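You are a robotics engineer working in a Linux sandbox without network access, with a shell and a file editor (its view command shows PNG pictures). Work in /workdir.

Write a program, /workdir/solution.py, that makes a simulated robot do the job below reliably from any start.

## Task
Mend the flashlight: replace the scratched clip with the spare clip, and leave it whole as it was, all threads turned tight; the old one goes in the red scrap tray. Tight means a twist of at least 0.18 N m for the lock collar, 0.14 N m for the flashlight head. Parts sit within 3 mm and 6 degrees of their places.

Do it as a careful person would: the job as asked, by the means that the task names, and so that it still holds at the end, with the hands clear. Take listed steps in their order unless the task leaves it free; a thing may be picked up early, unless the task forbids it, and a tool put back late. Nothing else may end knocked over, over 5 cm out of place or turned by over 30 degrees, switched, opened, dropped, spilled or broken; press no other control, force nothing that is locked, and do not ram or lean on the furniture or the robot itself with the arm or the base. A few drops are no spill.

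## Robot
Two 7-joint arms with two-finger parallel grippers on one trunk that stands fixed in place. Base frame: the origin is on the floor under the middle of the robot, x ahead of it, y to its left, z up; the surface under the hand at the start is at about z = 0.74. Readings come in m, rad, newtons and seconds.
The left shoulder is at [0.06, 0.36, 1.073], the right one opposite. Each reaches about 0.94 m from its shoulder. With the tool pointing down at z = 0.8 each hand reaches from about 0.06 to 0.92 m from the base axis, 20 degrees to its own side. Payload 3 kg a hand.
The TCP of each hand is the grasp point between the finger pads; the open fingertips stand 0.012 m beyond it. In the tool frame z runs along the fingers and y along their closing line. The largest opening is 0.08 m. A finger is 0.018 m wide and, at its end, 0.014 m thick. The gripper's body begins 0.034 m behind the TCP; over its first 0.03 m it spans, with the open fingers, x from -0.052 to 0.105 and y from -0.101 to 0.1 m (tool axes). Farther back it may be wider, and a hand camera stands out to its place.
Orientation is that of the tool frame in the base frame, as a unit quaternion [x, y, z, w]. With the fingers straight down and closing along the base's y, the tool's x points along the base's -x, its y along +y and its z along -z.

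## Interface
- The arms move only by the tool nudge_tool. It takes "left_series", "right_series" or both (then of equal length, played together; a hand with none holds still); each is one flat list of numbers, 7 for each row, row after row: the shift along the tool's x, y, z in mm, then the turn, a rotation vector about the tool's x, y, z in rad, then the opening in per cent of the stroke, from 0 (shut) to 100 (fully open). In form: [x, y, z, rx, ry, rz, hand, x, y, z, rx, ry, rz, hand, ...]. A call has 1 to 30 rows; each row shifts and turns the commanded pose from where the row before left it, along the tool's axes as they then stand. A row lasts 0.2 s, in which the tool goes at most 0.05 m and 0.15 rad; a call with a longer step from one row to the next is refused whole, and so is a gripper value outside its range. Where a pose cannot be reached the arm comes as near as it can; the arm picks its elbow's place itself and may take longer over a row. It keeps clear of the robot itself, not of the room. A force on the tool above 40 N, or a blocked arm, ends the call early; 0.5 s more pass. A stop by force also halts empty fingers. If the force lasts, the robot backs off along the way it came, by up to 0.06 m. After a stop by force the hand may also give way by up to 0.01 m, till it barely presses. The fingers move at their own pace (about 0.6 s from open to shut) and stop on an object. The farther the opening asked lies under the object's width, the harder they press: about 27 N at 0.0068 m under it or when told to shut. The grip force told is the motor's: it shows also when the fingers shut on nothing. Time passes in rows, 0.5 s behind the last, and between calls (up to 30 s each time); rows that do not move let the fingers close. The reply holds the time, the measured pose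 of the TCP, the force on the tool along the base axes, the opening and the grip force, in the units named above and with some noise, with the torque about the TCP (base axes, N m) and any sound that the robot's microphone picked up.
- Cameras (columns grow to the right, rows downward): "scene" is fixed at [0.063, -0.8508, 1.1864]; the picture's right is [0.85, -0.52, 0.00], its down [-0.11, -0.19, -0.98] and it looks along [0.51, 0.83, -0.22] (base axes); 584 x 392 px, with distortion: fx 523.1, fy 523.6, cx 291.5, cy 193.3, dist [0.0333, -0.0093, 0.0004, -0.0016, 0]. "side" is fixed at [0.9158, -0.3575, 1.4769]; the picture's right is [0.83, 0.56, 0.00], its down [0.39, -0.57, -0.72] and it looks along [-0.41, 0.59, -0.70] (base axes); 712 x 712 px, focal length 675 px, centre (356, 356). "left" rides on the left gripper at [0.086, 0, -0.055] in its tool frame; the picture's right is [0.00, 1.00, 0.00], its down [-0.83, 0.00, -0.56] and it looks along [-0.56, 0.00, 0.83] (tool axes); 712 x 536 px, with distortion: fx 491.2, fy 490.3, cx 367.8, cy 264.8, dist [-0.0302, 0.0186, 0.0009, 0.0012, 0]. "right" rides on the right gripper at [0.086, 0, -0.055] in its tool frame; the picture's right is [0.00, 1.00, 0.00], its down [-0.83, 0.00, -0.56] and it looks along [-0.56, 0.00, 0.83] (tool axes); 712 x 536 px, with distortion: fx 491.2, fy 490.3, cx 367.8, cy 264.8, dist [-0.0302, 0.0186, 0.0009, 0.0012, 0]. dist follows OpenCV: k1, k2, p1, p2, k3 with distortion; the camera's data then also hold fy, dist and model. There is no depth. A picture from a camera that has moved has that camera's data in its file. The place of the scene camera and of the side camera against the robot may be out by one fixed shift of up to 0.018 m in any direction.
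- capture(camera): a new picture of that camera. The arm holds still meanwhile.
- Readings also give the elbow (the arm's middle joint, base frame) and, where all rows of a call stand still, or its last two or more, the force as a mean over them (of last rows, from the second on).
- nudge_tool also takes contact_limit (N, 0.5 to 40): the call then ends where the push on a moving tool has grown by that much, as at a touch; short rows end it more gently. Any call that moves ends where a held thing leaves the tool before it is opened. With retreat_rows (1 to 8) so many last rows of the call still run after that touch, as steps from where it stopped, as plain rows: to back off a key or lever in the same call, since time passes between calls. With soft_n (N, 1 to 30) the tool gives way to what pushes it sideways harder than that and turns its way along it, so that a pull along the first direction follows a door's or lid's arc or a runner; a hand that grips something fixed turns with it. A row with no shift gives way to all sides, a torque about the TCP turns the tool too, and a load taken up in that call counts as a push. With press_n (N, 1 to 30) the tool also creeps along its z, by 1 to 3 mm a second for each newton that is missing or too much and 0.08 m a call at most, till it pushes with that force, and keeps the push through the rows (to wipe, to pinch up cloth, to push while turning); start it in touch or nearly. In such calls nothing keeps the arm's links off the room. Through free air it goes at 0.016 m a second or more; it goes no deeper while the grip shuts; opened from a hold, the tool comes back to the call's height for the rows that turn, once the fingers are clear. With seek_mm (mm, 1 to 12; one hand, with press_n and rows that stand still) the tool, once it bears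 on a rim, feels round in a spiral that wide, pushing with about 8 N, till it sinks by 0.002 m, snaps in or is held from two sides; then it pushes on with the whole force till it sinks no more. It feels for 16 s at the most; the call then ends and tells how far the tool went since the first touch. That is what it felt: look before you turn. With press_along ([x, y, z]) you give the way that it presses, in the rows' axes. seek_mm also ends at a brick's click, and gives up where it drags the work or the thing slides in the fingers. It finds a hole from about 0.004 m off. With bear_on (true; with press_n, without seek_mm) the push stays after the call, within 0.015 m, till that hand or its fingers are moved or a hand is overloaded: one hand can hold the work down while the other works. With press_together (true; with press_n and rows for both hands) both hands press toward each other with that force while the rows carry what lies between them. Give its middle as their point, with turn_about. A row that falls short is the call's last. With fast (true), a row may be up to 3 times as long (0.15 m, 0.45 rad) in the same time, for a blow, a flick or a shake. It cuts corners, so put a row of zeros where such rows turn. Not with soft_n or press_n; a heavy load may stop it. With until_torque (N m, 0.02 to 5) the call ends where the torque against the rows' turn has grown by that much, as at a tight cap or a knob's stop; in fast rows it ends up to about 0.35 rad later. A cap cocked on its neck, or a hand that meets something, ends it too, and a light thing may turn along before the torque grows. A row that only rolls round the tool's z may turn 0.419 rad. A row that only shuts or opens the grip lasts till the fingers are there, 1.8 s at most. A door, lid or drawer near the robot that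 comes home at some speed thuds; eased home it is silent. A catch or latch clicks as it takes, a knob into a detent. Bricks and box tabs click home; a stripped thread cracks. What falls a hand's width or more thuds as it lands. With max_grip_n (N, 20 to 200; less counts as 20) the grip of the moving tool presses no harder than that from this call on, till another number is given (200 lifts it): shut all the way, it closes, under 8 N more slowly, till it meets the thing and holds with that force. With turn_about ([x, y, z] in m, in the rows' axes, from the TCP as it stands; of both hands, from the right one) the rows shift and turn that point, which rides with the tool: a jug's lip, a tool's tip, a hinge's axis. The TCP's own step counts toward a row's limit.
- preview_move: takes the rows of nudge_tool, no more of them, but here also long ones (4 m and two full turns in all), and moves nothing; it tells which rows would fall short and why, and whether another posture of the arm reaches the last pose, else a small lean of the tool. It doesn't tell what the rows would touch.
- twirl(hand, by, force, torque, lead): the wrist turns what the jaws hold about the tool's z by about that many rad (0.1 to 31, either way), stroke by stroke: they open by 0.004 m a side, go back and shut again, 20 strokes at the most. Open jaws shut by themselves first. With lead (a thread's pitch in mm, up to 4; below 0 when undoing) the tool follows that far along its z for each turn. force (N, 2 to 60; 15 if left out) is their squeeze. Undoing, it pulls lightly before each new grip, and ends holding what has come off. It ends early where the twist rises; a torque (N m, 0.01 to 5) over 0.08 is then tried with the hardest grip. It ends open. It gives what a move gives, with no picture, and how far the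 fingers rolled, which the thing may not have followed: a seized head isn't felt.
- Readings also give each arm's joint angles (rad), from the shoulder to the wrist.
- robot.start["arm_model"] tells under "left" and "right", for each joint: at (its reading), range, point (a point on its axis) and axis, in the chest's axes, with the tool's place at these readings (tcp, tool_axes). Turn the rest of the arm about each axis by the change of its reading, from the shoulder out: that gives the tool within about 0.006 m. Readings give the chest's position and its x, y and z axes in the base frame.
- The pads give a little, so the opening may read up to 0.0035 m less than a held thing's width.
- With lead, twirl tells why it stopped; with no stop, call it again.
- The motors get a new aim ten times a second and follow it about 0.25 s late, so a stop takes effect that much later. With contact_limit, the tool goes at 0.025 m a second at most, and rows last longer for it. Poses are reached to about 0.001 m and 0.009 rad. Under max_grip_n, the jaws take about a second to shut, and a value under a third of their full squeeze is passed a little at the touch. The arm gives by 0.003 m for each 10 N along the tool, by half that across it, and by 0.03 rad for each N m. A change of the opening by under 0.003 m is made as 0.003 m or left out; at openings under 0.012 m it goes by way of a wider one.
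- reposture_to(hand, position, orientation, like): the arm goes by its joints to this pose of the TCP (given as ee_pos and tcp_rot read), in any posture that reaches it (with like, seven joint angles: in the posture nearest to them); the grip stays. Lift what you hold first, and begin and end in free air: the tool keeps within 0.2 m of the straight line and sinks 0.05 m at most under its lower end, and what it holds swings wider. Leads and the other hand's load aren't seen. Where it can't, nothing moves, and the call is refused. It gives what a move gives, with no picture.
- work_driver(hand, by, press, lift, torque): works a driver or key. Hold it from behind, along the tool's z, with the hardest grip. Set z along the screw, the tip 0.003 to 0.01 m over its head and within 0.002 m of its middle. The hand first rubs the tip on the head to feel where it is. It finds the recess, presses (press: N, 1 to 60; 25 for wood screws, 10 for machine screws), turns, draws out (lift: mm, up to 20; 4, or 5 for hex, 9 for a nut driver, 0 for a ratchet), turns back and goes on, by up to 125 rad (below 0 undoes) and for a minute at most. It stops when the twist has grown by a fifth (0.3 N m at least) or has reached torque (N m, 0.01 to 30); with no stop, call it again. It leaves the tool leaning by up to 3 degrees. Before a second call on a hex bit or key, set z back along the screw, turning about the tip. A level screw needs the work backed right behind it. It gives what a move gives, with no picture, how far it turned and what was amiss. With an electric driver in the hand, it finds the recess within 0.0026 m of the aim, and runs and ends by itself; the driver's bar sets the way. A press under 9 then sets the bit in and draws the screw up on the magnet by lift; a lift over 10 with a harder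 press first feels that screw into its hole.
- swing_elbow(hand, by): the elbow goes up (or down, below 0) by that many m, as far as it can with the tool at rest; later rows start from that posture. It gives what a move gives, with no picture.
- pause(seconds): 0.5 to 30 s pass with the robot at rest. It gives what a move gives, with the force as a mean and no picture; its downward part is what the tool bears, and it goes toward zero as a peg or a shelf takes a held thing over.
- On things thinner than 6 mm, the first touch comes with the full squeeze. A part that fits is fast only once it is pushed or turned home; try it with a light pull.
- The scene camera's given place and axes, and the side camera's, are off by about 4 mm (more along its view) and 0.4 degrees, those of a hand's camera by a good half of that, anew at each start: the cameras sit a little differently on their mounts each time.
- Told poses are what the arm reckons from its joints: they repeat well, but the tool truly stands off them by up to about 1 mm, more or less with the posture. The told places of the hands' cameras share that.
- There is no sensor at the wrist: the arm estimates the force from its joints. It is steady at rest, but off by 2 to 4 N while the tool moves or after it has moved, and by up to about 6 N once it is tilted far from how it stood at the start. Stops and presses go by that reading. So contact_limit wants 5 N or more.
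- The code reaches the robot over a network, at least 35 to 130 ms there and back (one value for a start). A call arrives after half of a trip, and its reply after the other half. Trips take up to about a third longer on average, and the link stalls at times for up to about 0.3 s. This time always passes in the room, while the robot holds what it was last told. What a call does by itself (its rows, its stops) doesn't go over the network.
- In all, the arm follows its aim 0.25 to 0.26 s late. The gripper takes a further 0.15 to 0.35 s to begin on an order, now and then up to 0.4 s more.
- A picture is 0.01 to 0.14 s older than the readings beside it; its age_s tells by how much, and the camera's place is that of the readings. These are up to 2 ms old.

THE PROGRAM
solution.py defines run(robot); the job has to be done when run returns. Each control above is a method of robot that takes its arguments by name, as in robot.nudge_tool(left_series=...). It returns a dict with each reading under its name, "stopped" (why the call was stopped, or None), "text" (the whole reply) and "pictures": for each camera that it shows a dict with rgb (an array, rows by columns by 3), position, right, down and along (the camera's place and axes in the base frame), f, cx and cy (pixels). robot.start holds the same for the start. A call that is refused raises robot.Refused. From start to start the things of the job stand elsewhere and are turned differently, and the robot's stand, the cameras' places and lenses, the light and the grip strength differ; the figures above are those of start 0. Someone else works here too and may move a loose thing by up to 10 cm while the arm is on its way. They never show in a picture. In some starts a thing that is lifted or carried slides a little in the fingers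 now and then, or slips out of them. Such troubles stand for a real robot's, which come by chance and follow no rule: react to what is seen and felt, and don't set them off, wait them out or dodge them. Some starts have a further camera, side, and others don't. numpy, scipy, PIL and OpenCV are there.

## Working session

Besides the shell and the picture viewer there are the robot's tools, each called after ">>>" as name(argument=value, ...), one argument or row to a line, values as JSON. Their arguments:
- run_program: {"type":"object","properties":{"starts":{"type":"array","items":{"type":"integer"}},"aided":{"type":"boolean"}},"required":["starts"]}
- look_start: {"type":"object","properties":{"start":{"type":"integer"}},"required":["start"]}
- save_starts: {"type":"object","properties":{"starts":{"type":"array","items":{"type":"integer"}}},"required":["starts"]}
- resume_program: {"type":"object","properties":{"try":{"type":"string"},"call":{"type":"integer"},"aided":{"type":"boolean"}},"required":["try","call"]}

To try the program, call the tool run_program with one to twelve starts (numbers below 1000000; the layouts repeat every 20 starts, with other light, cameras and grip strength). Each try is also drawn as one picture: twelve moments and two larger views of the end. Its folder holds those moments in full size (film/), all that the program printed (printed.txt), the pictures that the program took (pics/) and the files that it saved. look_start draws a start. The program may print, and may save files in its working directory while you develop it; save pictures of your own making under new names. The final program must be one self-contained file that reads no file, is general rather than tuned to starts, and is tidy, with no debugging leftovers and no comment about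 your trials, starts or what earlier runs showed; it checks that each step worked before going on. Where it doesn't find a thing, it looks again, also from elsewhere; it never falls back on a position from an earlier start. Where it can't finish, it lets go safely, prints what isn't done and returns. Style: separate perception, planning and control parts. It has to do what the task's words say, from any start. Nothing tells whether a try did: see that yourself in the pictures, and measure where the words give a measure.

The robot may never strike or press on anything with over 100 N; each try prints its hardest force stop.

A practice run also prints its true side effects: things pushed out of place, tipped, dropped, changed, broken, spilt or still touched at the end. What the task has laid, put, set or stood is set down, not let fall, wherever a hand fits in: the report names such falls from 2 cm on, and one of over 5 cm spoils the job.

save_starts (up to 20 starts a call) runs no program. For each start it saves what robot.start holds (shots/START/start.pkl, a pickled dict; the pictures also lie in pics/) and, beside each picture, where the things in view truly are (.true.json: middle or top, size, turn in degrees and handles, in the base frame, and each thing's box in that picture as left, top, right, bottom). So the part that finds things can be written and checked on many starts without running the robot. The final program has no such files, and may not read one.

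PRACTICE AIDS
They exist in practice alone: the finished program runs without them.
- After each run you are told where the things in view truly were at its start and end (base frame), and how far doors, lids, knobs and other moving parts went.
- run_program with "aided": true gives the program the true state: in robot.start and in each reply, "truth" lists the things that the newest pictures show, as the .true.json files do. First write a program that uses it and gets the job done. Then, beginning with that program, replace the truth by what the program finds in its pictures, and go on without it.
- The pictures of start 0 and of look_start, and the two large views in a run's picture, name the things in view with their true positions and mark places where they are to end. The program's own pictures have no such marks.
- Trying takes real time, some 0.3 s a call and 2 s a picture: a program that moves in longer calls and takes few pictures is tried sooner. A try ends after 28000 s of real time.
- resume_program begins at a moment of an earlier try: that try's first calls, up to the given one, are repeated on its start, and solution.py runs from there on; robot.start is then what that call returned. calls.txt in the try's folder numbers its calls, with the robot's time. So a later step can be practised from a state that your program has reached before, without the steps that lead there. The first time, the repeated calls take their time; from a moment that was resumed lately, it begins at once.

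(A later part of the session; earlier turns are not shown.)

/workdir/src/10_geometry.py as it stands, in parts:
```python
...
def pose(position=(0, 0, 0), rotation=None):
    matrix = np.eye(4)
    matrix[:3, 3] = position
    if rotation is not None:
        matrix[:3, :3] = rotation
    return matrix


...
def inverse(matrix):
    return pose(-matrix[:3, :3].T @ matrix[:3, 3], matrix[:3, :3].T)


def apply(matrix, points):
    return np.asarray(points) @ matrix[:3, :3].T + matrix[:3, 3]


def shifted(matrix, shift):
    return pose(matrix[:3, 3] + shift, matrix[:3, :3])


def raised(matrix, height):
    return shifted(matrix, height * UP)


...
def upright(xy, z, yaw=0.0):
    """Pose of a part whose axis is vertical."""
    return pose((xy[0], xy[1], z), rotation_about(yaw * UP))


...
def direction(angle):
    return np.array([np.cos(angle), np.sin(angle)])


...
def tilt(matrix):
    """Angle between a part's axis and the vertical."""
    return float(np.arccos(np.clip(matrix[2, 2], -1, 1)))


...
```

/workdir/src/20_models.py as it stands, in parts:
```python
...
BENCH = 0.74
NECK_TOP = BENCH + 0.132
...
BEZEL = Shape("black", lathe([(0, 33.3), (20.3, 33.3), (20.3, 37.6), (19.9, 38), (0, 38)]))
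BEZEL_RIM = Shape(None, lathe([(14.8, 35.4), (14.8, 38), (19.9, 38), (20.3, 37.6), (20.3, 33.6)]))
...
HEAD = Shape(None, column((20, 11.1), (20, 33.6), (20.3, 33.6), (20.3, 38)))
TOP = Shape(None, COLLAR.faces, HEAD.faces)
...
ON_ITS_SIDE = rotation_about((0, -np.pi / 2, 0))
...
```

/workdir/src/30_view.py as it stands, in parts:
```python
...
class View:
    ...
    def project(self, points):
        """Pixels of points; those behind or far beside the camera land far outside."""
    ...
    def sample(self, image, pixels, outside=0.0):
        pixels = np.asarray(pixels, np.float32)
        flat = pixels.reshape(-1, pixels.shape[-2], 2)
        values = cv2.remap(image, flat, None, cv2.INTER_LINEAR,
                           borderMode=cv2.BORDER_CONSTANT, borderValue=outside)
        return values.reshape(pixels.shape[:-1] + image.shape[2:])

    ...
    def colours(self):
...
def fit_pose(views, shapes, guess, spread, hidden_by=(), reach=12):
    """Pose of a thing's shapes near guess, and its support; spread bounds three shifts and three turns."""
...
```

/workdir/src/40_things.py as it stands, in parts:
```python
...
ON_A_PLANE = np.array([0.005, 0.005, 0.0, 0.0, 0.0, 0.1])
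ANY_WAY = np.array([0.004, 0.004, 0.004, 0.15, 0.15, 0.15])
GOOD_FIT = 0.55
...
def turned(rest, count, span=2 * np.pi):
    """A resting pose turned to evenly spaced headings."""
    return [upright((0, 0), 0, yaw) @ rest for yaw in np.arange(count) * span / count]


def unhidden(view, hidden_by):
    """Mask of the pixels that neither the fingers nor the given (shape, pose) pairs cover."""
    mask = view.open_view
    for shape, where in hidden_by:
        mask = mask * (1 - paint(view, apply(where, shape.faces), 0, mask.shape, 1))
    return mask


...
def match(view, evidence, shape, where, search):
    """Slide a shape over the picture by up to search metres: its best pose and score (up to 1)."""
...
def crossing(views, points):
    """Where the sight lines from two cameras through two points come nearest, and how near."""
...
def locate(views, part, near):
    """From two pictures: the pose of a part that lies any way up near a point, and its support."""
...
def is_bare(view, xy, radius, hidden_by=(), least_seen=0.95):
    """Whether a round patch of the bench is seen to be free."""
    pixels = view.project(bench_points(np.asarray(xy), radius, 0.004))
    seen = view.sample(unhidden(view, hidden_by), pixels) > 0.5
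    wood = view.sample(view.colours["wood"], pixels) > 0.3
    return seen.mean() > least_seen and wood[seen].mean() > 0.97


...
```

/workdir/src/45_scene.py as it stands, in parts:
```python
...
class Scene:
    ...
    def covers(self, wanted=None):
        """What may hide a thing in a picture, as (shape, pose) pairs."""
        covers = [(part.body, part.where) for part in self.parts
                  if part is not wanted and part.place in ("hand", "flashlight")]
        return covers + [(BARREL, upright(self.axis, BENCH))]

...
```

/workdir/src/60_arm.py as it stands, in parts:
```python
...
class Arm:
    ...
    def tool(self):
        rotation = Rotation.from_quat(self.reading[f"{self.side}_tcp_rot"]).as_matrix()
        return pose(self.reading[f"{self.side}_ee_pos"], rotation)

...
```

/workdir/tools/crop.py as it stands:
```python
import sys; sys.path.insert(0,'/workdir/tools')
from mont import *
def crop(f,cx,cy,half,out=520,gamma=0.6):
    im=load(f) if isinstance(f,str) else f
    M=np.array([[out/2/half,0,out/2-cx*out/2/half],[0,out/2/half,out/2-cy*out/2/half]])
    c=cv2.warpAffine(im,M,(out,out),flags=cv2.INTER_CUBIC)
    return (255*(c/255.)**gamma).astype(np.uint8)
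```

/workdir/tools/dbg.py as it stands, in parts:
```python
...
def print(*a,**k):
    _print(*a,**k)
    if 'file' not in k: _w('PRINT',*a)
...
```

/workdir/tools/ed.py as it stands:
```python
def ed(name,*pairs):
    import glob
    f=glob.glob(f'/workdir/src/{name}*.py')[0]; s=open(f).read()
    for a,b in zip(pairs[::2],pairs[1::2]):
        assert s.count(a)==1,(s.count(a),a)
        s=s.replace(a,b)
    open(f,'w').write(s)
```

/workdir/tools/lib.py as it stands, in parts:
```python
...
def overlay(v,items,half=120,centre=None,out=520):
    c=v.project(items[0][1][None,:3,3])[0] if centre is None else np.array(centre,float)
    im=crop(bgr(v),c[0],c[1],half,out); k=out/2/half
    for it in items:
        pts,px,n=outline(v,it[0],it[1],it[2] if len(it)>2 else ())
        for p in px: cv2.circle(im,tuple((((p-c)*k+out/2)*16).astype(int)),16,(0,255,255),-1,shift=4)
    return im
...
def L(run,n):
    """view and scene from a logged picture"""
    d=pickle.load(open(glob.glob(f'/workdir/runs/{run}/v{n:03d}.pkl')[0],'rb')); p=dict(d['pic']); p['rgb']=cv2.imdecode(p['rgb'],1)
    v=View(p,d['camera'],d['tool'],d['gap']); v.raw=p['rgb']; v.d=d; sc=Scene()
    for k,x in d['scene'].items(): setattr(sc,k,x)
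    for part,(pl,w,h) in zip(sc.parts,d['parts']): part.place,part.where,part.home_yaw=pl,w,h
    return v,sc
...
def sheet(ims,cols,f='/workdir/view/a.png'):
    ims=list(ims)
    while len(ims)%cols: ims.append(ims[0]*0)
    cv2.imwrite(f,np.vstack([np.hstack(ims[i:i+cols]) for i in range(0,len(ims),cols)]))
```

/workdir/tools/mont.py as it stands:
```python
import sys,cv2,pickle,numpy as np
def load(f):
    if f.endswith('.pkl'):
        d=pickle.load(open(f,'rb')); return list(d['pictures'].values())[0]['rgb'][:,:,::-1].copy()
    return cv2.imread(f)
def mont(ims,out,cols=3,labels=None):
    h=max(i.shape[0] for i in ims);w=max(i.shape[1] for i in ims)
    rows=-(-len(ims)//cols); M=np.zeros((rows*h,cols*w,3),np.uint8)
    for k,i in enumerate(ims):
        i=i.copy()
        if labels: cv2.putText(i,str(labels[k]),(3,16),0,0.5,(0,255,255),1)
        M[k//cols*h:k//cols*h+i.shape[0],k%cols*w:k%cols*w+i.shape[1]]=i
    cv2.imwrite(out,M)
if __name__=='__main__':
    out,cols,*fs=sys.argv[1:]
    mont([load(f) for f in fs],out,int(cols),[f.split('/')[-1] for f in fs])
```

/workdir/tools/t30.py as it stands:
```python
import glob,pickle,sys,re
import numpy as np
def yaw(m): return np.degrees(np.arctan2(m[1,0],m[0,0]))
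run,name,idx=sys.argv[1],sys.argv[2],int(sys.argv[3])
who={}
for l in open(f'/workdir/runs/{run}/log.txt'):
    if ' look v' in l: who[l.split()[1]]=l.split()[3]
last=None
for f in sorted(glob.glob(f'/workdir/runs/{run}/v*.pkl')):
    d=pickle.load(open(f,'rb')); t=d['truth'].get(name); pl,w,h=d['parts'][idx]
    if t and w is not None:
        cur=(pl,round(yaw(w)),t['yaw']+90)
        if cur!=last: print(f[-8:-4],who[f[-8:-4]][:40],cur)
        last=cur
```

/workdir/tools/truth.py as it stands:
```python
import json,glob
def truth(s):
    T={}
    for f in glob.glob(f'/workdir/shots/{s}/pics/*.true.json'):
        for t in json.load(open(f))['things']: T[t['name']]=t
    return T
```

```bash
cd /workdir; for s in 3 5 13; do echo == $s; grep -B3 -A1 "INJECT" runs/025_start$s/log.txt | cut -c1-170; done; echo; awk '/INJECT/{p=1} p' runs/025_start10/log.txt | cut -c1-190 | head -90
```

```text
== 3
#50 t95 l set_fingers<travel<hover_over<put_on_bench<put [783.8 175.7 893.9] y-100.0 l0.2 gap43.8 G0 Fz -0.3 Tz 0.04  ['heard: thud']
#51 t96 l travel<hover_over<put_on_bench<put [783.7 175.7 893.8] y-100.0 l0.2 gap43.8 G0 Fz -0.5 Tz 0.05  
#52 t98 l set_fingers<travel<hover_over<put_on_bench<put [783.7 175.7 893.8] y-100.0 l0.2 gap0.0 G24 Fz -0.3 Tz 0.05  
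INJECT top [783.7 175.7 893.8] y-100.0 l0.2
PRINT Trying again: the left arm was stopped: the held thing left the tool (injected).
--
#116 t214 l set_fingers<lower<set_down<put_in_tray<put [637.1 -81.1 812.8] y-179.4 l26.2 gap38.9 G0 Fz 0.6 Tz -0.4  
#117 t215 l lower<set_down<put_in_tray<put [637.1 -81.1 812.8] y-179.4 l26.2 gap38.9 G0 Fz 0.5 Tz -0.4  
#118 t216 l set_fingers<lower<set_down<put_in_tray<put [637.1 -81.1 812.8] y-179.4 l26.2 gap0.0 G26 Fz 0.7 Tz -0.39  
INJECT scratched clip [637.1 -81.1 812.8] y-179.4 l26.2
PRINT Trying again: the scratched clip slipped out.
--
#153 t284 r set_fingers<lower<set_down<thread_on<put_on_flashl [753.1 70.0 850.0] y18.3 l12.4 gap37.8 G0 Fz -1.3 Tz 0.13  
#154 t285 r lower<set_down<thread_on<put_on_flashlight<put [753.1 70.0 850.1] y18.3 l12.4 gap37.8 G0 Fz -1.2 Tz 0.13  
#155 t286 r set_fingers<lower<set_down<thread_on<put_on_flashl [753.1 70.0 850.0] y18.3 l12.4 gap32.8 G33 Fz -1.2 Tz 0.14  
INJECT spare clip [753.1 70.0 850.0] y18.3 l12.4
#156 t287 r set_fingers<let_go<put_on_flashlight<put [753.1 70.0 850.1] y18.2 l12.4 gap46.9 G0 Fz -1.1 Tz 0.13  
--
#194 t352 l set_fingers<thread_on<put_on_flashlight<put [742.8 75.0 950.1] y63.9 l0.4 gap38.3 G0 Fz 1.4 Tz -0.07  ['heard: thud']
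#195 t353 l thread_on<put_on_flashlight<put [742.9 75.1 950.0] y63.9 l0.4 gap38.3 G0 Fz 1.2 Tz -0.08  ['heard: thud']
#196 t354 l set_fingers<thread_on<put_on_flashlight<put [743.0 75.1 950.0] y63.9 l0.4 gap0.0 G24 Fz 1.2 Tz -0.07  
INJECT lanyard ring [743.0 75.1 950.0] y63.9 l0.4
PRINT Trying again: the left arm was stopped: the held thing left the tool (injected).
== 5
#108 t199 l set_fingers<travel<hover_over<put_in_tray<put [753.3 19.6 909.1] y1.2 l20.0 gap39.0 G0 Fz -2.4 Tz -0.05  
#109 t200 l travel<hover_over<put_in_tray<put [753.3 19.7 909.1] y1.2 l20.0 gap39.0 G0 Fz -2.6 Tz -0.03  
#110 t201 l set_fingers<travel<hover_over<put_in_tray<put [753.3 19.6 909.1] y1.2 l20.0 gap0.0 G26 Fz -2.3 Tz -0.04  
INJECT scratched clip [753.3 19.6 909.1] y1.2 l20.0
PRINT Trying again: the left arm was stopped: the held thing left the tool (injected).
--
#227 t419 l set_fingers<travel<put_on_flashlight<put [775.4 110.9 851.6] y-54.2 l7.6 gap44.9 G0 Fz 0.5 Tz 0.04  
#228 t420 l travel<put_on_flashlight<put [775.4 110.9 851.5] y-54.2 l7.7 gap44.9 G0 Fz 0.8 Tz 0.03  
#229 t421 l set_fingers<travel<put_on_flashlight<put [775.4 110.9 851.4] y-54.2 l7.7 gap0.0 G26 Fz 0.7 Tz 0.05  
INJECT top [775.4 110.9 851.4] y-54.2 l7.7
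PRINT Trying again: the left arm was stopped: the held thing left the tool (injected).
== 13
#68 t126 l set_fingers<travel<hover_over<put_on_bench<put [730.9 44.2 902.8] y-69.1 l0.3 gap37.4 G0 Fz -1.1 Tz -0.04  ['heard: thud']
#69 t127 l travel<hover_over<put_on_bench<put [730.9 44.2 902.8] y-69.1 l0.3 gap37.4 G0 Fz -1.0 Tz -0.04  ['heard: thud']
#70 t128 l set_fingers<travel<hover_over<put_on_bench<put [730.9 44.2 902.8] y-69.1 l0.3 gap0.0 G26 Fz -1.0 Tz -0.05  
INJECT lanyard ring [730.9 44.2 902.8] y-69.1 l0.3
PRINT Trying again: the left arm was stopped: the held thing left the tool (injected).

INJECT top [753.9 120.8 924.2] y-36.8 l0.3
PRINT Trying again: the left arm was stopped: the held thing left the tool (injected).
#53 t97 l set_fingers<back_off [754.0 120.9 924.2] y-36.8 l0.3 gap56.0 G0 Fz -1.2 Tz 0.01  
#54 t100 l retreat<back_off [754.1 120.8 984.2] y-36.8 l0.3 gap56.0 G0 Fz -0.7 Tz -0.09  
#55 t102 l travel<look_down_on<search [755.0 68.8 952.1] y0.3 l0.2 gap56.0 G0 Fz -2.5 Tz -0.12  
      look v010 #56 look_down_on<search 
      measure_axis (False, array([754.5,  69. ]))
      measure_seated ('top', False)
#57 t104 l travel<look_down_on<overviews<search [658.0 43.1 1114.9] y-0.4 l13.5 gap56.0 G0 Fz -1.5 Tz -0.05  
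      look v011 #58 look_down_on<overviews<search 
      measure_leg (True, '[810.9 -83.4 816.0] y-12.3 t0.0')
      find_part ('spare clip', '[810.9 -83.4 816.0] y-12.3 t0.0')
      find_tray [658.8 -80.7 740.0] y89.8 t0.0
      suspects ('top', [array([748., 155., 760.]), array([897., -73., 772.]), array([753.,  25., 760.]), array([751.,  69., 772.]), array([539.,  64., 760.])], {'name': 'flashlight head', 'c
#59 t110 l travel<look_down_on<look_closely<search [747.9 155.3 855.6] y-128.4 l0.2 gap56.0 G0 Fz -1.1 Tz -0.04  
      look v012 #60 look_down_on<look_closely<search 
#61 t114 l travel<look_down_on<look_closely<search [748.1 155.9 855.1] y-42.7 l0.3 gap56.0 G0 Fz -0.4 Tz -0.1  
      look v013 #62 look_down_on<look_closely<search 
      locate ('top', '[750.9 148.9 763.1] y123.2 t95.1', 0.53)
#63 t118 l travel<look_down_on<look_closely<search [753.0 24.3 900.5] y-34.4 l0.2 gap56.0 G0 Fz -0.5 Tz -0.16  
      look v014 #64 look_down_on<look_closely<search 
#65 t122 l travel<look_down_on<look_closely<search [752.9 25.5 894.7] y51.6 l0.3 gap56.0 G0 Fz -1.5 Tz -0.11  
      look v015 #66 look_down_on<look_closely<search 
      locate ('top', '[754.5 69.1 779.6] y-176.9 t100.0', 0.65)
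#67 t126 l travel<look_down_on<overviews<survey<take [658.0 42.3 1115.4] y-0.0 l13.5 gap56.0 G0 Fz -0.5 Tz -0.16  
      look v016 #68 look_down_on<overviews<survey<take 
      measure_leg (True, '[810.9 -83.4 816.0] y-13.0 t0.0')
      find_part ('spare clip', '[810.9 -83.4 816.0] y-13.0 t0.0')
      find_tray [658.8 -80.8 740.0] y89.7 t0.0
PRINT Trying again: no hand can take the top.
#69 t128 l set_fingers<back_off [658.1 42.3 1115.5] y-0.0 l13.5 gap60.0 G0 Fz -0.6 Tz -0.15  
#70 t131 l travel<look_down_on<search [754.8 69.1 952.2] y0.1 l0.3 gap60.0 G0 Fz -1.9 Tz 0.02  
      look v017 #71 look_down_on<search 
      measure_axis (False, array([754.5,  69. ]))
      measure_seated ('top', False)
#72 t134 l travel<look_down_on<overviews<search [658.2 43.8 1114.8] y0.1 l13.1 gap60.0 G0 Fz -2.2 Tz -0.06  
      look v018 #73 look_down_on<overviews<search 
      measure_leg (True, '[810.8 -83.3 816.0] y-12.2 t0.0')
      find_part ('spare clip', '[810.8 -83.3 816.0] y-12.2 t0.0')
      find_tray [658.9 -80.7 740.0] y89.7 t0.0
      suspects ('top', [array([748., 155., 760.]), array([896., -70., 772.]), array([746., 114., 760.]), array([ 870., -313.,  776.]), array([751.,  69., 772.]), array([539.,  51., 760.]), a
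#74 t140 l travel<look_down_on<look_closely<search [747.5 153.1 854.1] y-128.6 l0.3 gap60.0 G0 Fz -0.8 Tz -0.12  
      look v019 #75 look_down_on<look_closely<search 
#76 t144 l travel<look_down_on<look_closely<search [747.9 155.3 855.8] y-43.0 l0.4 gap60.0 G0 Fz -1.9 Tz -0.08  
      look v020 #77 look_down_on<look_closely<search 
      locate ('top', '[752.8 149.8 765.2] y79.4 t92.4', 0.56)
#78 t148 l travel<look_down_on<overviews<survey<take [657.8 41.4 1114.1] y0.0 l13.3 gap60.0 G0 Fz -1.6 Tz 0.0  
      look v021 #79 look_down_on<overviews<survey<take 
      measure_leg (True, '[810.9 -83.4 816.0] y-12.6 t0.0')
      find_part ('spare clip', '[810.9 -83.4 816.0] y-12.6 t0.0')
      find_tray [658.8 -80.7 740.0] y89.7 t0.0
      plan_pick ('top', 'left', '[3.6 -0.1 34.1] y-1.5 l65.0', 'world', '[740.0 181.5 767.4] y-68.0 l27.4')
#80 t154 l travel<close_on<take [740.2 181.1 812.9] y-67.9 l27.3 gap54.0 G0 Fz -1.3 Tz 0.05  
#81 t156 l lower<close_on<take [740.4 181.5 770.3] y-67.9 l27.3 gap54.0 G0 Fz 1.0 Tz -0.14  
#82 t157 l close_on<take [739.6 181.5 767.2] y-67.9 l27.3 gap54.0 G0 Fz -1.7 Tz 0.03  
#83 t159 l set_fingers<close_on<take [739.7 181.6 767.2] y-67.9 l27.3 gap40.5 G30 Fz -1.6 Tz 0.02  
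#84 t160 l lift<take [739.5 181.5 779.5] y-68.0 l27.2 gap40.5 G29 Fz -2.3 Tz -0.12  
      choose_place ('bench', '[672.3 146.8 743.1] y-178.5 t10.0', 'tool', '[674.9 146.8 777.4] y-180.0 l55.0')
#85 t168 l travel<hover_over<put_on_bench<put [674.7 146.9 837.5] y-179.8 l55.2 gap40.5 G29 Fz 1.3 Tz 0.21  
      look v022 #86 check_load<hover_over<put_on_bench<put flashlight head [0.681, 0.147, 0.827] y-54.0 t8
      fit_grasp top sup 0.46 change mm [-0.8 -0.1  4.3] deg [-0.   9.2 -0. ] -> [675.3 146.9 800.0] y-178.3 t0.7
      choose_place ('bench', '[709.0 222.0 743.1] y-158.5 t10.0', 'tool', '[711.4 222.9 777.4] y-160.0 l55.0')
#87 t171 l travel<hover_over<put_on_bench<put [711.8 223.7 837.2] y-160.4 l55.1 gap40.5 G30 Fz 0.2 Tz 0.19  
      look v023 #88 check_load<hover_over<put_on_bench<put flashlight head [0.718, 0.226, 0.827] y-35.0 t8
      fit_grasp top sup 0.53 change mm [-7.2  0.1 -7.6] deg [  0.  -20.4   0.2] -> [699.8 219.3 801.2] y-158.6 t30.3
      choose_place ('bench', '[595.6 110.4 743.1] y-178.5 t10.0', 'tool', '[598.1 110.4 777.4] y-180.0 l55.0')
#89 t174 l travel<hover_over<put_on_bench<put [598.6 109.0 837.7] y-179.6 l54.9 gap40.5 G30 Fz 1.5 Tz 0.24  
      look v024 #90 check_load<hover_over<put_on_bench<put flashlight head [0.605, 0.11, 0.827] y-54.0 t8
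      fit_grasp top sup 0.41 change mm [-0.3  0.2 -2.6] deg [ 0.   0.2 -0. ] -> [593.7 108.9 804.6] y-177.9 t9.9
      choose_place ('bench', '[791.1 219.5 744.6] y-138.4 t15.0', 'tool', '[795.4 223.1 778.6] y-140.0 l50.0')
#91 t180 l travel<hover_over<put_on_bench<put [795.8 222.3 838.3] y-140.1 l50.1 gap40.5 G30 Fz 1.4 Tz -0.08  
      look v025 #92 check_load<hover_over<put_on_bench<put flashlight head [0.8, 0.227, 0.827] y-15.0 t13
      fit_grasp top sup 0.37 change mm [-0.6 -0.1  4.2] deg [-0.   9.3 -0. ] -> [793.7 220.7 801.1] y-138.6 t5.6
      choose_place ('bench', '[595.9 29.1 743.1] y161.5 t10.0', 'tool', '[598.2 28.2 777.4] y160.0 l55.0')
#93 t185 l travel<hover_over<put_on_bench<put [598.1 28.3 837.7] y159.9 l55.0 gap40.5 G30 Fz 0.4 Tz 0.15  
      look v026 #94 check_load<hover_over<put_on_bench<put flashlight head [0.604, 0.027, 0.827] y-74.0 t8
      fit_grasp top sup 0.45 change mm [-2.8 -0.2 -0.7] deg [-0.   0.3  0. ] -> [593.6 30.0 801.5] y161.5 t9.8
PRINT Trying again: there is no free place on the bench.
#95 t188 l retreat<back_off [597.8 29.0 897.8] y160.1 l55.0 gap40.5 G30 Fz -2.2 Tz 0.24  
#96 t195 l travel<look_down_on<overviews<survey [657.9 41.4 1114.9] y-0.3 l13.2 gap40.5 G30 Fz -3.7 Tz -0.02  
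#97 t196 l travel<look_down_on<overviews<survey [657.5 41.4 1114.6] y-0.3 l13.2 gap40.5 G30 Fz -2.1 Tz -0.08  
      look v027 #98 look_down_on<overviews<survey flashlight head [0.66, 0.042, 1.103] y114.0 t49
      measure_leg (True, '[810.5 -83.3 816.0] y-12.8 t0.0')
      find_part ('spare clip', '[810.5 -83.3 816.0] y-12.8 t0.0')
      find_tray [658.4 -80.4 740.0] y89.7 t0.0
      choose_place ('bench', '[672.3 146.8 743.1] y-178.5 t10.0', 'tool', '[674.9 146.8 777.4] y-180.0 l55.0')
#99 t204 l travel<hover_over<put_on_bench<put [674.8 146.3 837.5] y-179.8 l54.9 gap40.5 G30 Fz 0.6 Tz 0.13  
      look v028 #100 check_load<hover_over<put_on_bench<put flashlight head [0.681, 0.147, 0.827] y-54.0 t8
      fit_grasp top sup 0.51 change mm [-7.   0.5 -8.1] deg [ -0.  -21.8  -0.8] -> [661.5 145.5 802.1] y-177.9 t32.1
      choose_place ('bench', '[709.0 222.0 743.1] y-158.5 t10.0', 'tool', '[711.4 222.9 777.4] y-160.0 l55.0')
```

```bash
cd /workdir/tools; cat > t34.py <<'E'
from lib import *
ims=[]
run='025_start10'
for a,b,near in ((12,13,(.748,.155,.76)),(14,15,(.753,.025,.76))):
    vs=[L(run,n)[0] for n in (a,b)]; sc=L(run,a)[1]
    w,s=locate(vs,sc.top,np.array(near)); print(w[:3,3],np.degrees(tilt(w)),s,vs[0].d['truth'].get('flashlight head'),vs[0].d['truth'].get('lock collar'))
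    ims+=[overlay(v,[(sh,w) for sh in sc.top.details],130,v.project(apply(w,[(0,0,.02)]))[0],400) for v in vs]
for n in (22,23):
    v,sc=L(run,n); w=v.tool@inverse(v.d['grasp'])
    ims.append(overlay(v,[(sh,w) for sh in sc.top.details],260,(360,270),400))
sheet(ims,3)
E
python3 t34.py | cut -c1-400
```

```text
[0.75146721 0.14855669 0.76021161] 93.43205317625943 0.6763565891472868 {'name': 'flashlight head', 'centre': [0.741, 0.173, 0.759], 'size': [0.041, 0.039, 0.027], 'yaw': 20.0, 'tilt': 90, 'foot_top_z': [0.732, 0.787]} {'name': 'lock collar', 'centre': [0.746, 0.158, 0.759], 'size': [0.036, 0.034, 0.017], 'yaw': 20.0, 'tilt': 90, 'foot_top_z': [0.735, 0.784]}
[0.75422462 0.06784692 0.78120332] 99.97319328587477 0.6645021645021645 {'name': 'flashlight head', 'centre': [0.741, 0.173, 0.759], 'size': [0.041, 0.039, 0.027], 'yaw': 20.0, 'tilt': 90, 'foot_top_z': [0.732, 0.787]} {'name': 'lock collar', 'centre': [0.746, 0.158, 0.759], 'size': [0.036, 0.034, 0.017], 'yaw': 20.0, 'tilt': 90, 'foot_top_z': [0.735, 0.784]}
```

View /workdir/view/a.png

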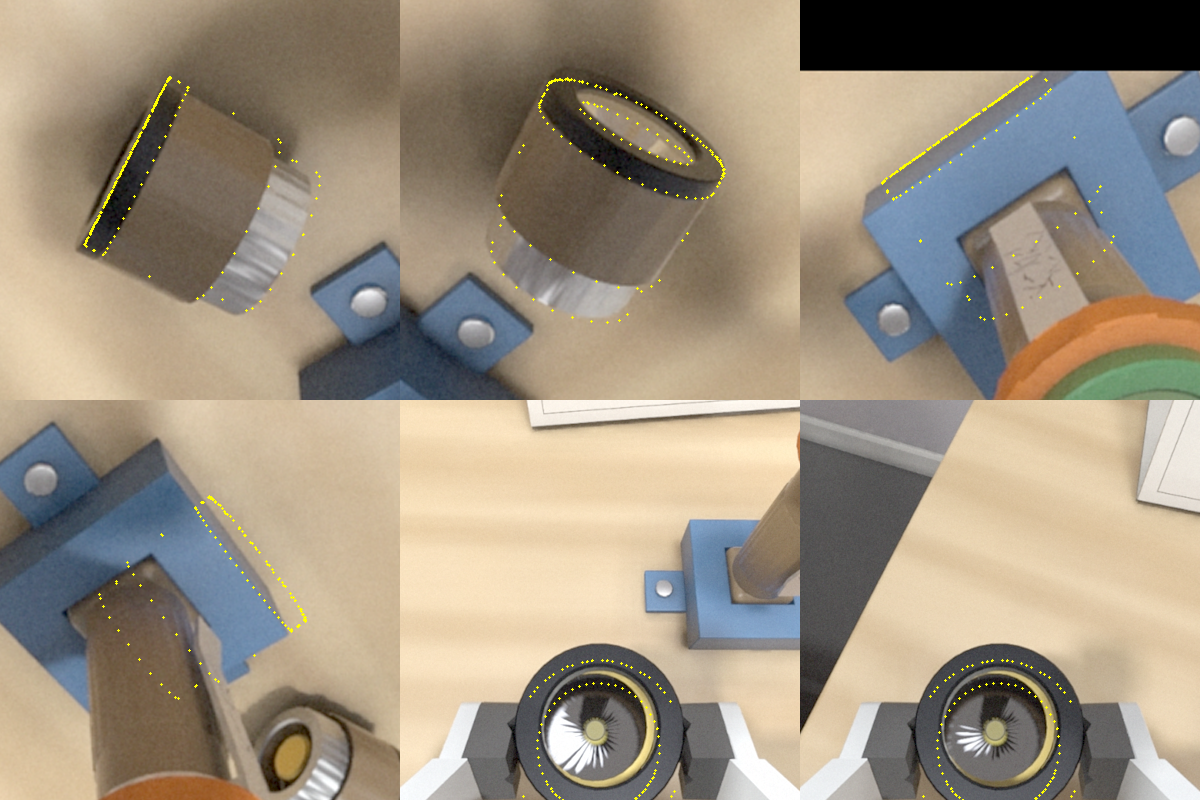

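```bash
cd /workdir/tools; python3 t30.py 025_start3 "grip ring" 2; cat > t35.py <<'E'
from lib import *
ims=[]
run='025_start10'
for n in (22,25,27):
    v,sc=L(run,n); w=v.tool@inverse(v.d['grasp']); t=v.d['truth']['flashlight head']
    for shapes in (sc.top.details,(BEZEL_RIM,),(BEZEL,BEZEL_RIM),(BEZEL,BEZEL_RIM,HEAD,TOP)):
      for reach in (12,24):
        f,s=fit_pose([v],shapes,w,ANY_WAY,reach=reach); print(n,len(shapes),reach,(apply(f,(0,0,.0245))*1000-np.array(t['centre'])*1000).round(1),round(np.degrees(tilt(f))),t['tilt'],round(s,2))
    print('  prior',(apply(w,(0,0,.0245))*1000-np.array(t['centre'])*1000).round(1),round(np.degrees(tilt(w))))
    ims.append(overlay(v,[(sh,f) for sh in sc.top.details],130,v.project(apply(w,[(0,0,.038)]))[0],400))
sheet(ims,3)
E
python3 t35.py
```

```text
v002 look_down_on<look_round<calibrate<use<fi ('flashlight', 0, 0.0)
v006 look_down_on<overviews<survey<take ('flashlight', 1, 0.0)
v008 comes_off<unscrew<take ('flashlight', 1, 1.0)
v016 comes_off<take ('flashlight', 1, -7.0)
v021 comes_off<take ('flashlight', 2, -7.0)
v023 check_load<hover_over<put_on_bench<put ('hand', 2, -4.0)
v024 look_down_on<overviews<survey<take ('bench', 5, -4.0)
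v042 check_load<put_on_flashlight<put ('hand', 5, -6.0)
v043 check_load<thread_on<put_on_flashlight<p ('hand', 3, -7.0)
v044 look_down_on<inspect<put_on_flashlight<p ('flashlight', 2, -7.0)
v048 look_down_on<search ('flashlight', 2, -6.0)
22 3 12 [-7.1  0.3  1.2] 6 8 0.43
22 3 24 [-7.1  0.3  1.2] 6 8 0.4
22 1 12 [-6.4 -0.5  1.8] 7 8 0.45
22 1 24 [-7.   0.3  0.9] 7 8 0.34
22 2 12 [-1.1 -0.2  3.5] 10 8 0.49
22 2 24 [-1.3 -0.1  2.5] 11 8 0.4
22 4 12 [-7.6  0.1  0.1] 7 8 0.38
22 4 24 [-7.8  0.7  1.8] 6 8 0.36
  prior [-4.6 -0.2  0.3] 10
25 3 12 [-5.7 -5.3  2. ] 12 13 0.4
25 3 24 [-5.1 -6.   2.6] 11 13 0.28
25 1 12 [-4.6 -5.6  1.8] 12 13 0.41
25 1 24 [-6.  -4.9  0.8] 12 13 0.35
25 2 12 [-0.1 -1.7  0.2] 16 13 0.77
25 2 24 [-0.3 -1.6 -1.4] 15 13 0.79
25 4 12 [-6.2 -5.7  1.2] 11 13 0.39
25 4 24 [-6.9 -4.9 -3.8] 16 13 0.45
  prior [-3.5 -4.2  0.9] 15
27 3 12 [6.9 0.3 2.7] 49 49 0.39
27 3 24 [-0.8 -0.5  2.8] 53 49 0.3
27 1 12 [-2.4 -0.4  6.2] 52 49 0.32
27 1 24 [-2.  -0.4  5.8] 53 49 0.31
27 2 12 [-3.  -0.3  5.6] 49 49 0.38
27 2 24 [-1.1 -0.3  5.7] 53 49 0.24
27 4 12 [-0.1 -0.5  0.1] 52 49 0.8
27 4 24 [-2.5 -0.7 -3.2] 29 49 0.93
  prior [ 3.1 -0.6  2.8] 52
```

View /workdir/view/a.png

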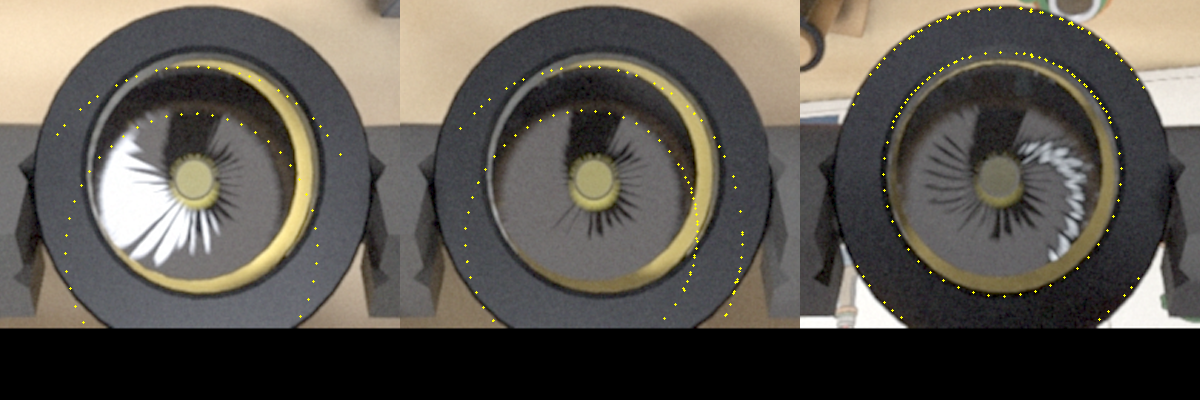

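```bash
cd /workdir/tools; cat > t36.py <<'E'
from lib import *
import re,time
cases=[]
for d in sorted(glob.glob('/workdir/runs/022_start*')):
    run=d.split('/')[-1]; ns=[]; got=[]
    for l in open(d+'/log.txt'):
        if ' look v' in l: ns.append(int(l.split()[1][1:]))
        if l.startswith('CLOSE'):
            got.append(ns[-1])
            if len(got)==2: cases.append((run,l[6:].strip(),got)); got=[]
cases+=[('025_start10','top',[12,13]),('025_start10','top',[19,20]),('024_start26','top',[12,13])]
def truth_of(vs,name):
    for v in vs:
        t=v.d['truth'].get('flashlight head' if name=='top' else name)
        if t: return t
def centre(part,w): return apply(w,{'top':(0,0,.0245),'lanyard ring':(0,-.005,.003),'grip ring':(0,0,.004)}.get(part.name,(-.0015,0,-.026)))
if __name__=='__main__':
  rng=np.random.default_rng(0)
  for run,name,ns in cases:
    if len(sys.argv)>1 and sys.argv[1] not in name: continue
    vs=[L(run,n)[0] for n in ns]; sc=L(run,ns[0])[1]; part=[p for p in sc.parts if p.name==name][0]; t=truth_of(vs,name)
    if t is None: continue
    out=[]
    for rep in range(2):
        near=np.array(t['centre'])+rng.normal(0,.008,3)*(1,1,.5); t0=time.process_time()
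        w,s=locate(vs,part,near); out.append('%s t%.0f s%.2f'%((1000*(centre(part,w)-t['centre'])).round(1),np.degrees(tilt(w)),s))
    print(run[4:],name,'tilt',t.get('tilt'),' | '.join(out),'%.1fs'%(time.process_time()-t0))
E
python3 t36.py top
```

```text
start1 top tilt 0 [ 0.6  0.8 -0.3] t1 s0.82 | [ 0.6  0.8 -0.3] t1 s0.82 0.9s
start10 top tilt 0 [-0.3 -0.6 -0.3] t1 s0.85 | [-0.3 -0.6 -0.3] t1 s0.86 0.8s
start13 top tilt 0 [ 0.3  0.  -0.4] t1 s0.85 | [ 0.3  0.  -0.4] t1 s0.84 1.1s
start16 top tilt 0 [-1.1 -0.4 -0.4] t1 s0.87 | [-1.1 -0.4 -0.4] t1 s0.86 1.1s
start18 top tilt 90 [-0.1 -1.1  0.3] t90 s0.87 | [-0.2 -1.   0.3] t90 s0.87 1.1s
start19 top tilt 0 [-0.2 -0.5 -0.8] t0 s0.83 | [-0.2 -0.5 -0.8] t0 s0.84 1.1s
start3 top tilt 0 [-0.1 -0.2 -0.3] t0 s0.85 | [-0.1 -0.2 -0.3] t0 s0.85 1.0s
start6 top tilt 90 [-0.8 -0.   0.9] t90 s0.65 | [-0.8 -0.   0.8] t90 s0.68 1.1s
start10 top tilt 90 [ 2.5 -0.9  5.3] t93 s0.48 | [ 1.2 -1.8 -0.5] t93 s0.68 1.1s
start10 top tilt 90 [-0.2 -4.3  1.6] t97 s0.39 | [ 0.6 -1.2  2.1] t94 s0.53 1.1s
start26 top tilt 0 [ 0.7 -0.3 -0.7] t1 s0.88 | [ 0.7 -0.3 -0.7] t1 s0.87 1.1s
```

```bash
cd /workdir/tools; cat > t37.py <<'E'
from t36 import *
ims=[]
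for run,name,ns in cases[-3:-1]:
    vs=[L(run,n)[0] for n in ns]; sc=L(run,ns[0])[1]; part=sc.top
    print([ (v.d['truth']['flashlight head']['centre'],v.d['truth']['flashlight head']['yaw']) for v in vs])
    t=truth_of(vs,name); w=upright((0,0),0,np.radians(t['yaw']-90))@pose(rotation=ON_ITS_SIDE); w=shifted(w,t['centre']-centre(part,w))
    print(w[:3,2])
    for sub in ([vs[0]],[vs[1]],vs):
        f,s=fit_pose(sub,part.details,w,ANY_WAY); print((1000*(centre(part,f)-t['centre'])).round(1),np.degrees(tilt(f)).round(),round(s,2))
    ims+=[overlay(v,[(sh,f) for sh in part.details],130,v.project(apply(w,[(0,0,.02)]))[0],300) for v in vs]
    near=np.array(t['centre']); guesses=[]
    for k,(rotation, shape) in enumerate(part.rests):
        evidence = [(view.colours[shape.colour] - 0.5) * view.open_view for view in vs]
        middle = shape.points.mean(0)
        for rest in turned(pose(rotation=rotation), 1 if part.is_round and rotation[2, 2] ** 2 > 0.5 else 24):
            guess = shifted(rest, near - apply(rest, middle))
            found, scores = zip(*(match(view, image, shape, guess, 0.035) for view, image in zip(vs, evidence)))
            point, miss = crossing(vs, [apply(where, middle) for where in found])
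            g=shifted(guess, point - near); guesses.append((round(sum(scores) - 30 * miss,2),k,round(np.degrees(np.arccos(np.clip(g[:3,2]@w[:3,2],-1,1)))),(1000*(centre(part,g)-t['centre'])).round().tolist()))
    print(sorted(guesses,reverse=True)[:8])
sheet(ims,4)
E
python3 t37.py | sed 's/np.float64//g'
```

```text
[([0.741, 0.173, 0.759], 20.0), ([0.741, 0.173, 0.759], 20.0)]
[-3.42020143e-01  9.39692621e-01  2.22044605e-16]
[-1.3 -2.3 -1. ] 91.0 0.81
[-0.8 -0.6  1.2] 89.0 0.92
[-0.5 -0.8  0.8] 90.0 0.76
[(0.94, 1, 170, [19.0, -36.0, 7.0]), (0.94, 1, 10, [0.0, -3.0, 7.0]), (0.79, 1, 175, [13.0, -41.0, 4.0]), (0.79, 1, 5, [3.0, -4.0, 4.0]), (0.78, 1, 160, [8.0, -39.0, 6.0]), (0.78, 1, 20, [8.0, -1.0, 6.0]), (0.55, 1, 145, [3.0, -37.0, 9.0]), (0.55, 1, 35, [13.0, -1.0, 9.0])]
[([0.741, 0.173, 0.759], 20.0), ([0.741, 0.173, 0.759], 20.0)]
[-3.42020143e-01  9.39692621e-01  2.22044605e-16]
[-1.  -1.4 -0.7] 90.0 0.82
[-0.5 -0.6  0.9] 90.0 0.91
[-0.3 -0.9  0.3] 90.0 0.82
[(0.93, 1, 170, [20.0, -37.0, 6.0]), (0.93, 1, 10, [1.0, -4.0, 6.0]), (0.82, 1, 175, [15.0, -39.0, 9.0]), (0.82, 1, 5, [5.0, -2.0, 9.0]), (0.79, 1, 160, [8.0, -39.0, 5.0]), (0.79, 1, 20, [8.0, -1.0, 5.0]), (0.59, 1, 145, [2.0, -38.0, 6.0]), (0.59, 1, 35, [12.0, -2.0, 6.0])]
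```

View /workdir/view/a.png

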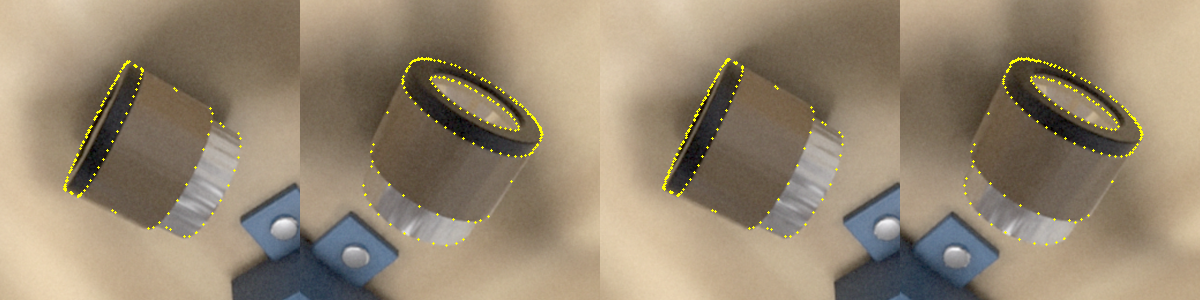

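```bash
cd /workdir/tools; python3 - <<'E'
from ed import ed
ed('40','''    guesses.sort(key=lambda guess: -guess[0])
    fits = [fit_pose(views, part.details, guess, ANY_WAY) for _, guess in guesses[:14]]
    return max(fits, key=lambda fit: fit[1])
''','''    best = [guess for _, guess in sorted(guesses, key=lambda guess: -guess[0])[:12]]
    best += [raised(guess, BENCH - part.underside(guess)) for guess in best[:6]]
    return max((fit_pose(views, part.details, guess, ANY_WAY, reach=16) for guess in best), key=lambda fit: fit[1])
''','''    seen = view.sample(unhidden(view, hidden_by), pixels) > 0.5
    wood = view.sample(view.colours["wood"], pixels) > 0.3
    return seen.mean() > least_seen and wood[seen].mean() > 0.97
''','''    seen = view.sample(cv2.erode(unhidden(view, hidden_by), np.ones((25, 25))), pixels) > 0.5
    foreign = view.sample(view.colours["wood"], pixels) < 0.3
    return seen.mean() >= least_seen and np.mean(seen & foreign) < 0.03
''','''"""Whether a round patch of the bench is seen to be free."""''','''"""Whether nothing but wood shows on a round patch of the bench, of which enough is in sight."""''')
ed('20','''    def seated(self, xy):''','''    def underside(self, where):
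        return apply(where, self.body.points)[:, 2].min()

    def seated(self, xy):''')
ed('45','''        lowest = apply(where, part.body.points)[:, 2].min()
        if support < GOOD_FIT or lowest < BENCH - 0.005:
            return False
''','''        lowest = part.underside(where)
        points = apply(where, part.body.points)
        in_barrel = (np.linalg.norm(points[:, :2] - self.axis, axis=1) < 0.009) & (points[:, 2] < NECK_TOP - 0.003)
        if support < GOOD_FIT or lowest < BENCH - 0.005 or in_barrel.any():
            return False
''')
ed('70','least_seen=0.3','least_seen=0')
E
python3 t36.py | cut -c1-150; cat > t38.py <<'E'
from lib import *
import time
for n in range(22,27):
    v,sc=L('025_start10',n); sc.top.where=v.tool@inverse(v.d['grasp']); t0=time.process_time(); print(is_bare(v,sc.top.where[:2,3],.028,sc.covers(),0),time.process_time()-t0)
v,sc=L('025_start10',11); sc.overview=v
t0=time.process_time(); print(sum(is_bare(v,sc.axis+r*direction(a),.035) for r in (.11,.135,.16) for a in np.radians(range(0,360,15))),time.process_time()-t0)
E
python3 t38.py
```

```text
start1 top tilt 0 [ 0.6  0.8 -0.3] t1 s0.81 | [ 0.6  0.8 -0.3] t1 s0.81 1.2s
start1 lanyard ring tilt 0 [0.  0.2 0.4] t1 s0.98 | [0.  0.2 0.4] t1 s0.97 0.9s
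start1 grip ring tilt 0 [ 0.9 -0.2 -0. ] t2 s0.99 | [ 0.9 -0.1  0. ] t2 s0.99 0.1s
start1 scratched clip tilt 62 [0.7 1.4 0.3] t62 s0.78 | [0.5 1.3 0.4] t62 s0.80 2.3s
start1 spare clip tilt 57 [-0.2 -0.4 -0.3] t56 s0.90 | [-0.3 -0.4 -0.4] t56 s0.91 2.6s
start10 top tilt 0 [-0.3 -0.6 -0.3] t1 s0.85 | [-0.3 -0.6 -0.3] t1 s0.86 1.4s
start10 lanyard ring tilt 0 [-0.4 -0.  -0.1] t1 s0.95 | [-0.4 -0.  -0.1] t1 s0.95 0.8s
start10 grip ring tilt 0 [-0.5  0.  -0.1] t1 s0.96 | [-0.5  0.  -0.1] t1 s0.96 0.1s
start10 scratched clip tilt 90 [-0.4  0.3  0.7] t91 s0.74 | [-0.4  0.3  0.7] t91 s0.74 2.2s
start10 spare clip tilt 57 [-0.3 -0.3 -0.4] t57 s0.91 | [-0.3 -0.3 -0.4] t57 s0.92 2.4s
start13 top tilt 0 [ 0.3  0.  -0.4] t1 s0.85 | [ 0.3  0.  -0.4] t1 s0.84 1.3s
start13 grip ring tilt 0 [0.6 0.2 0.1] t2 s1.00 | [0.6 0.2 0.1] t2 s0.99 0.1s
start13 scratched clip tilt 90 [1.3 0.3 1.4] t91 s0.54 | [1.3 0.3 1.4] t91 s0.54 2.8s
start13 spare clip tilt 57 [-0.2 -0.9  0.1] t56 s0.87 | [-0.3 -0.8  0. ] t56 s0.87 2.5s
start16 top tilt 0 [-1.1 -0.4 -0.4] t1 s0.87 | [-1.1 -0.4 -0.4] t1 s0.86 1.2s
start16 lanyard ring tilt 0 [-0.7 -0.3  0.1] t1 s0.98 | [-0.7 -0.3  0.1] t1 s0.98 0.7s
start16 grip ring tilt 0 [-0.8 -0.1  0.1] t2 s0.94 | [-0.9 -0.1  0.2] t2 s0.94 0.1s
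start16 scratched clip tilt 90 [-0.3  0.   1.4] t90 s0.64 | [-0.3  0.   1.3] t90 s0.64 2.2s
start16 spare clip tilt 90 [-0.6 -0.4  1.4] t91 s0.85 | [-0.6 -0.4  1.4] t91 s0.85 2.2s
start18 top tilt 90 [-0.2 -1.   0.3] t90 s0.87 | [-0.1 -1.1  0.3] t90 s0.87 1.4s
start19 top tilt 0 [-0.2 -0.5 -0.8] t0 s0.84 | [-0.2 -0.5 -0.8] t0 s0.83 1.4s
start19 lanyard ring tilt 0 [-0.3  0.  -0.3] t1 s0.95 | [-0.3  0.  -0.3] t1 s0.95 0.8s
start19 grip ring tilt 0 [ 0.5  0.2 -0.1] t1 s0.99 | [ 0.5  0.2 -0.1] t1 s0.99 0.1s
start19 scratched clip tilt 57 [ 0.6 -0.2 -0.6] t57 s0.81 | [ 0.5 -0.2 -0.6] t57 s0.81 2.2s
start3 top tilt 0 [-0.1 -0.2 -0.3] t0 s0.85 | [-0.1 -0.2 -0.3] t1 s0.86 1.1s
start3 grip ring tilt 0 [ 0.5  0.  -0.4] t1 s0.98 | [ 0.5 -0.  -0.4] t1 s0.99 0.1s
start3 scratched clip tilt 90 [-0.9 -0.5  0.5] t90 s0.71 | [-0.9 -0.5  0.5] t90 s0.71 2.6s
start3 spare clip tilt 62 [-1.5  0.3  0.2] t62 s0.92 | [-1.5  0.3  0.2] t62 s0.92 2.4s
start6 top tilt 90 [-0.7 -0.1  0.7] t90 s0.67 | [-0.7 -0.1  0.7] t90 s0.69 1.4s
start6 lanyard ring tilt 0 [-0.8 -0.4  0.5] t1 s0.92 | [-0.8 -0.4  0.5] t1 s0.92 0.8s
start6 grip ring tilt 0 [ 0.2 -0.4  0.7] t2 s0.96 | [ 0.2 -0.4  0.7] t2 s0.96 0.1s
start6 scratched clip tilt 90 [-0.2 -1.2  0.4] t90 s0.67 | [-0.2 -1.1  0.3] t90 s0.67 2.1s
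start6 spare clip tilt 90 [-1.1 -0.1  1.2] t91 s0.82 | [-1.1 -0.1  1.3] t91 s0.82 2.1s
start10 top tilt 90 [ 1.4 -1.9 -1.1] t93 s0.68 | [ 1.3 -1.9 -0.9] t93 s0.68 1.5s
start10 top tilt 90 [ 0.8 -1.5 -0.4] t92 s0.69 | [ 0.7 -1.4  0. ] t93 s0.70 1.3s
start26 top tilt 0 [ 0.7 -0.3 -0.7] t1 s0.87 | [ 0.7 -0.3 -0.7] t1 s0.86 1.4s
True 0.040575322000000025
True 0.03486178699999998
True 0.036607689
True 0.03254632499999999
True 0.03270769600000001
37 0.10330560899999996
```

```bash
cd /workdir/tools; python3 - <<'E'
from ed import ed
ed('40','''    best += [raised(guess, BENCH - part.underside(guess)) for guess in best[:6]]
    return max((fit_pose(views, part.details, guess, ANY_WAY, reach=16) for guess in best), key=lambda fit: fit[1])
''','''    for guess in best[:6]:
        lying = raised(guess, BENCH - part.underside(guess))
        best.append(fit_pose(views, part.details, lying, ON_A_PLANE, reach=20)[0])
    return max((fit_pose(views, part.details, guess, ANY_WAY) for guess in best), key=lambda fit: fit[1])
''')
E
python3 t36.py | cut -c1-150 | grep -v "tilt 0"
```

```text
start1 scratched clip tilt 62 [2.8 3.1 0.1] t58 s0.64 | [0.8 1.5 0.3] t62 s0.78 2.5s
start1 spare clip tilt 57 [-0.2 -0.4 -0.3] t56 s0.90 | [-0.2 -0.4 -0.3] t56 s0.90 2.5s
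start10 scratched clip tilt 90 [-0.4  0.3  0.7] t91 s0.73 | [-0.4  0.3  0.7] t91 s0.74 2.2s
start10 spare clip tilt 57 [-0.3 -0.3 -0.4] t57 s0.92 | [-0.3 -0.3 -0.4] t57 s0.92 2.4s
start13 scratched clip tilt 90 [0.3 0.4 0.6] t90 s0.59 | [0.2 0.5 0.5] t90 s0.62 2.5s
start13 spare clip tilt 57 [-0.3 -0.8  0.1] t56 s0.87 | [-0.3 -0.8  0.1] t56 s0.87 2.3s
start16 scratched clip tilt 90 [-0.4  0.6  0.7] t90 s0.71 | [-0.4  0.6  0.7] t89 s0.71 2.9s
start16 spare clip tilt 90 [-0.6 -0.4  1.4] t91 s0.85 | [-0.6 -0.4  1.4] t91 s0.85 2.7s
start18 top tilt 90 [-0.1 -1.   0.3] t90 s0.87 | [-0.2 -1.   0.3] t90 s0.86 1.8s
start19 scratched clip tilt 57 [ 0.5 -0.2 -0.6] t57 s0.81 | [ 0.6 -0.2 -0.7] t57 s0.81 3.0s
start3 scratched clip tilt 90 [-0.9 -0.5  0.5] t90 s0.71 | [-0.9 -0.5  0.5] t90 s0.71 2.3s
start3 spare clip tilt 62 [-1.5  0.3  0.2] t62 s0.92 | [-1.5  0.3  0.2] t62 s0.92 2.9s
start6 top tilt 90 [-0.8 -0.1  0.7] t90 s0.68 | [-0.8 -0.1  0.7] t90 s0.68 1.7s
start6 scratched clip tilt 90 [-0.2 -1.1  0.3] t90 s0.67 | [-0.2 -1.1  0.3] t90 s0.67 2.5s
start6 spare clip tilt 90 [-1.2 -0.2  1.3] t91 s0.81 | [-1.1 -0.   1.1] t91 s0.81 2.8s
start10 top tilt 90 [-0.5 -0.8  0.8] t90 s0.77 | [-0.5 -0.8  0.8] t90 s0.77 1.6s
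start10 top tilt 90 [-0.2 -0.9  0.2] t90 s0.82 | [-0.2 -0.9  0.2] t90 s0.81 1.7s
```

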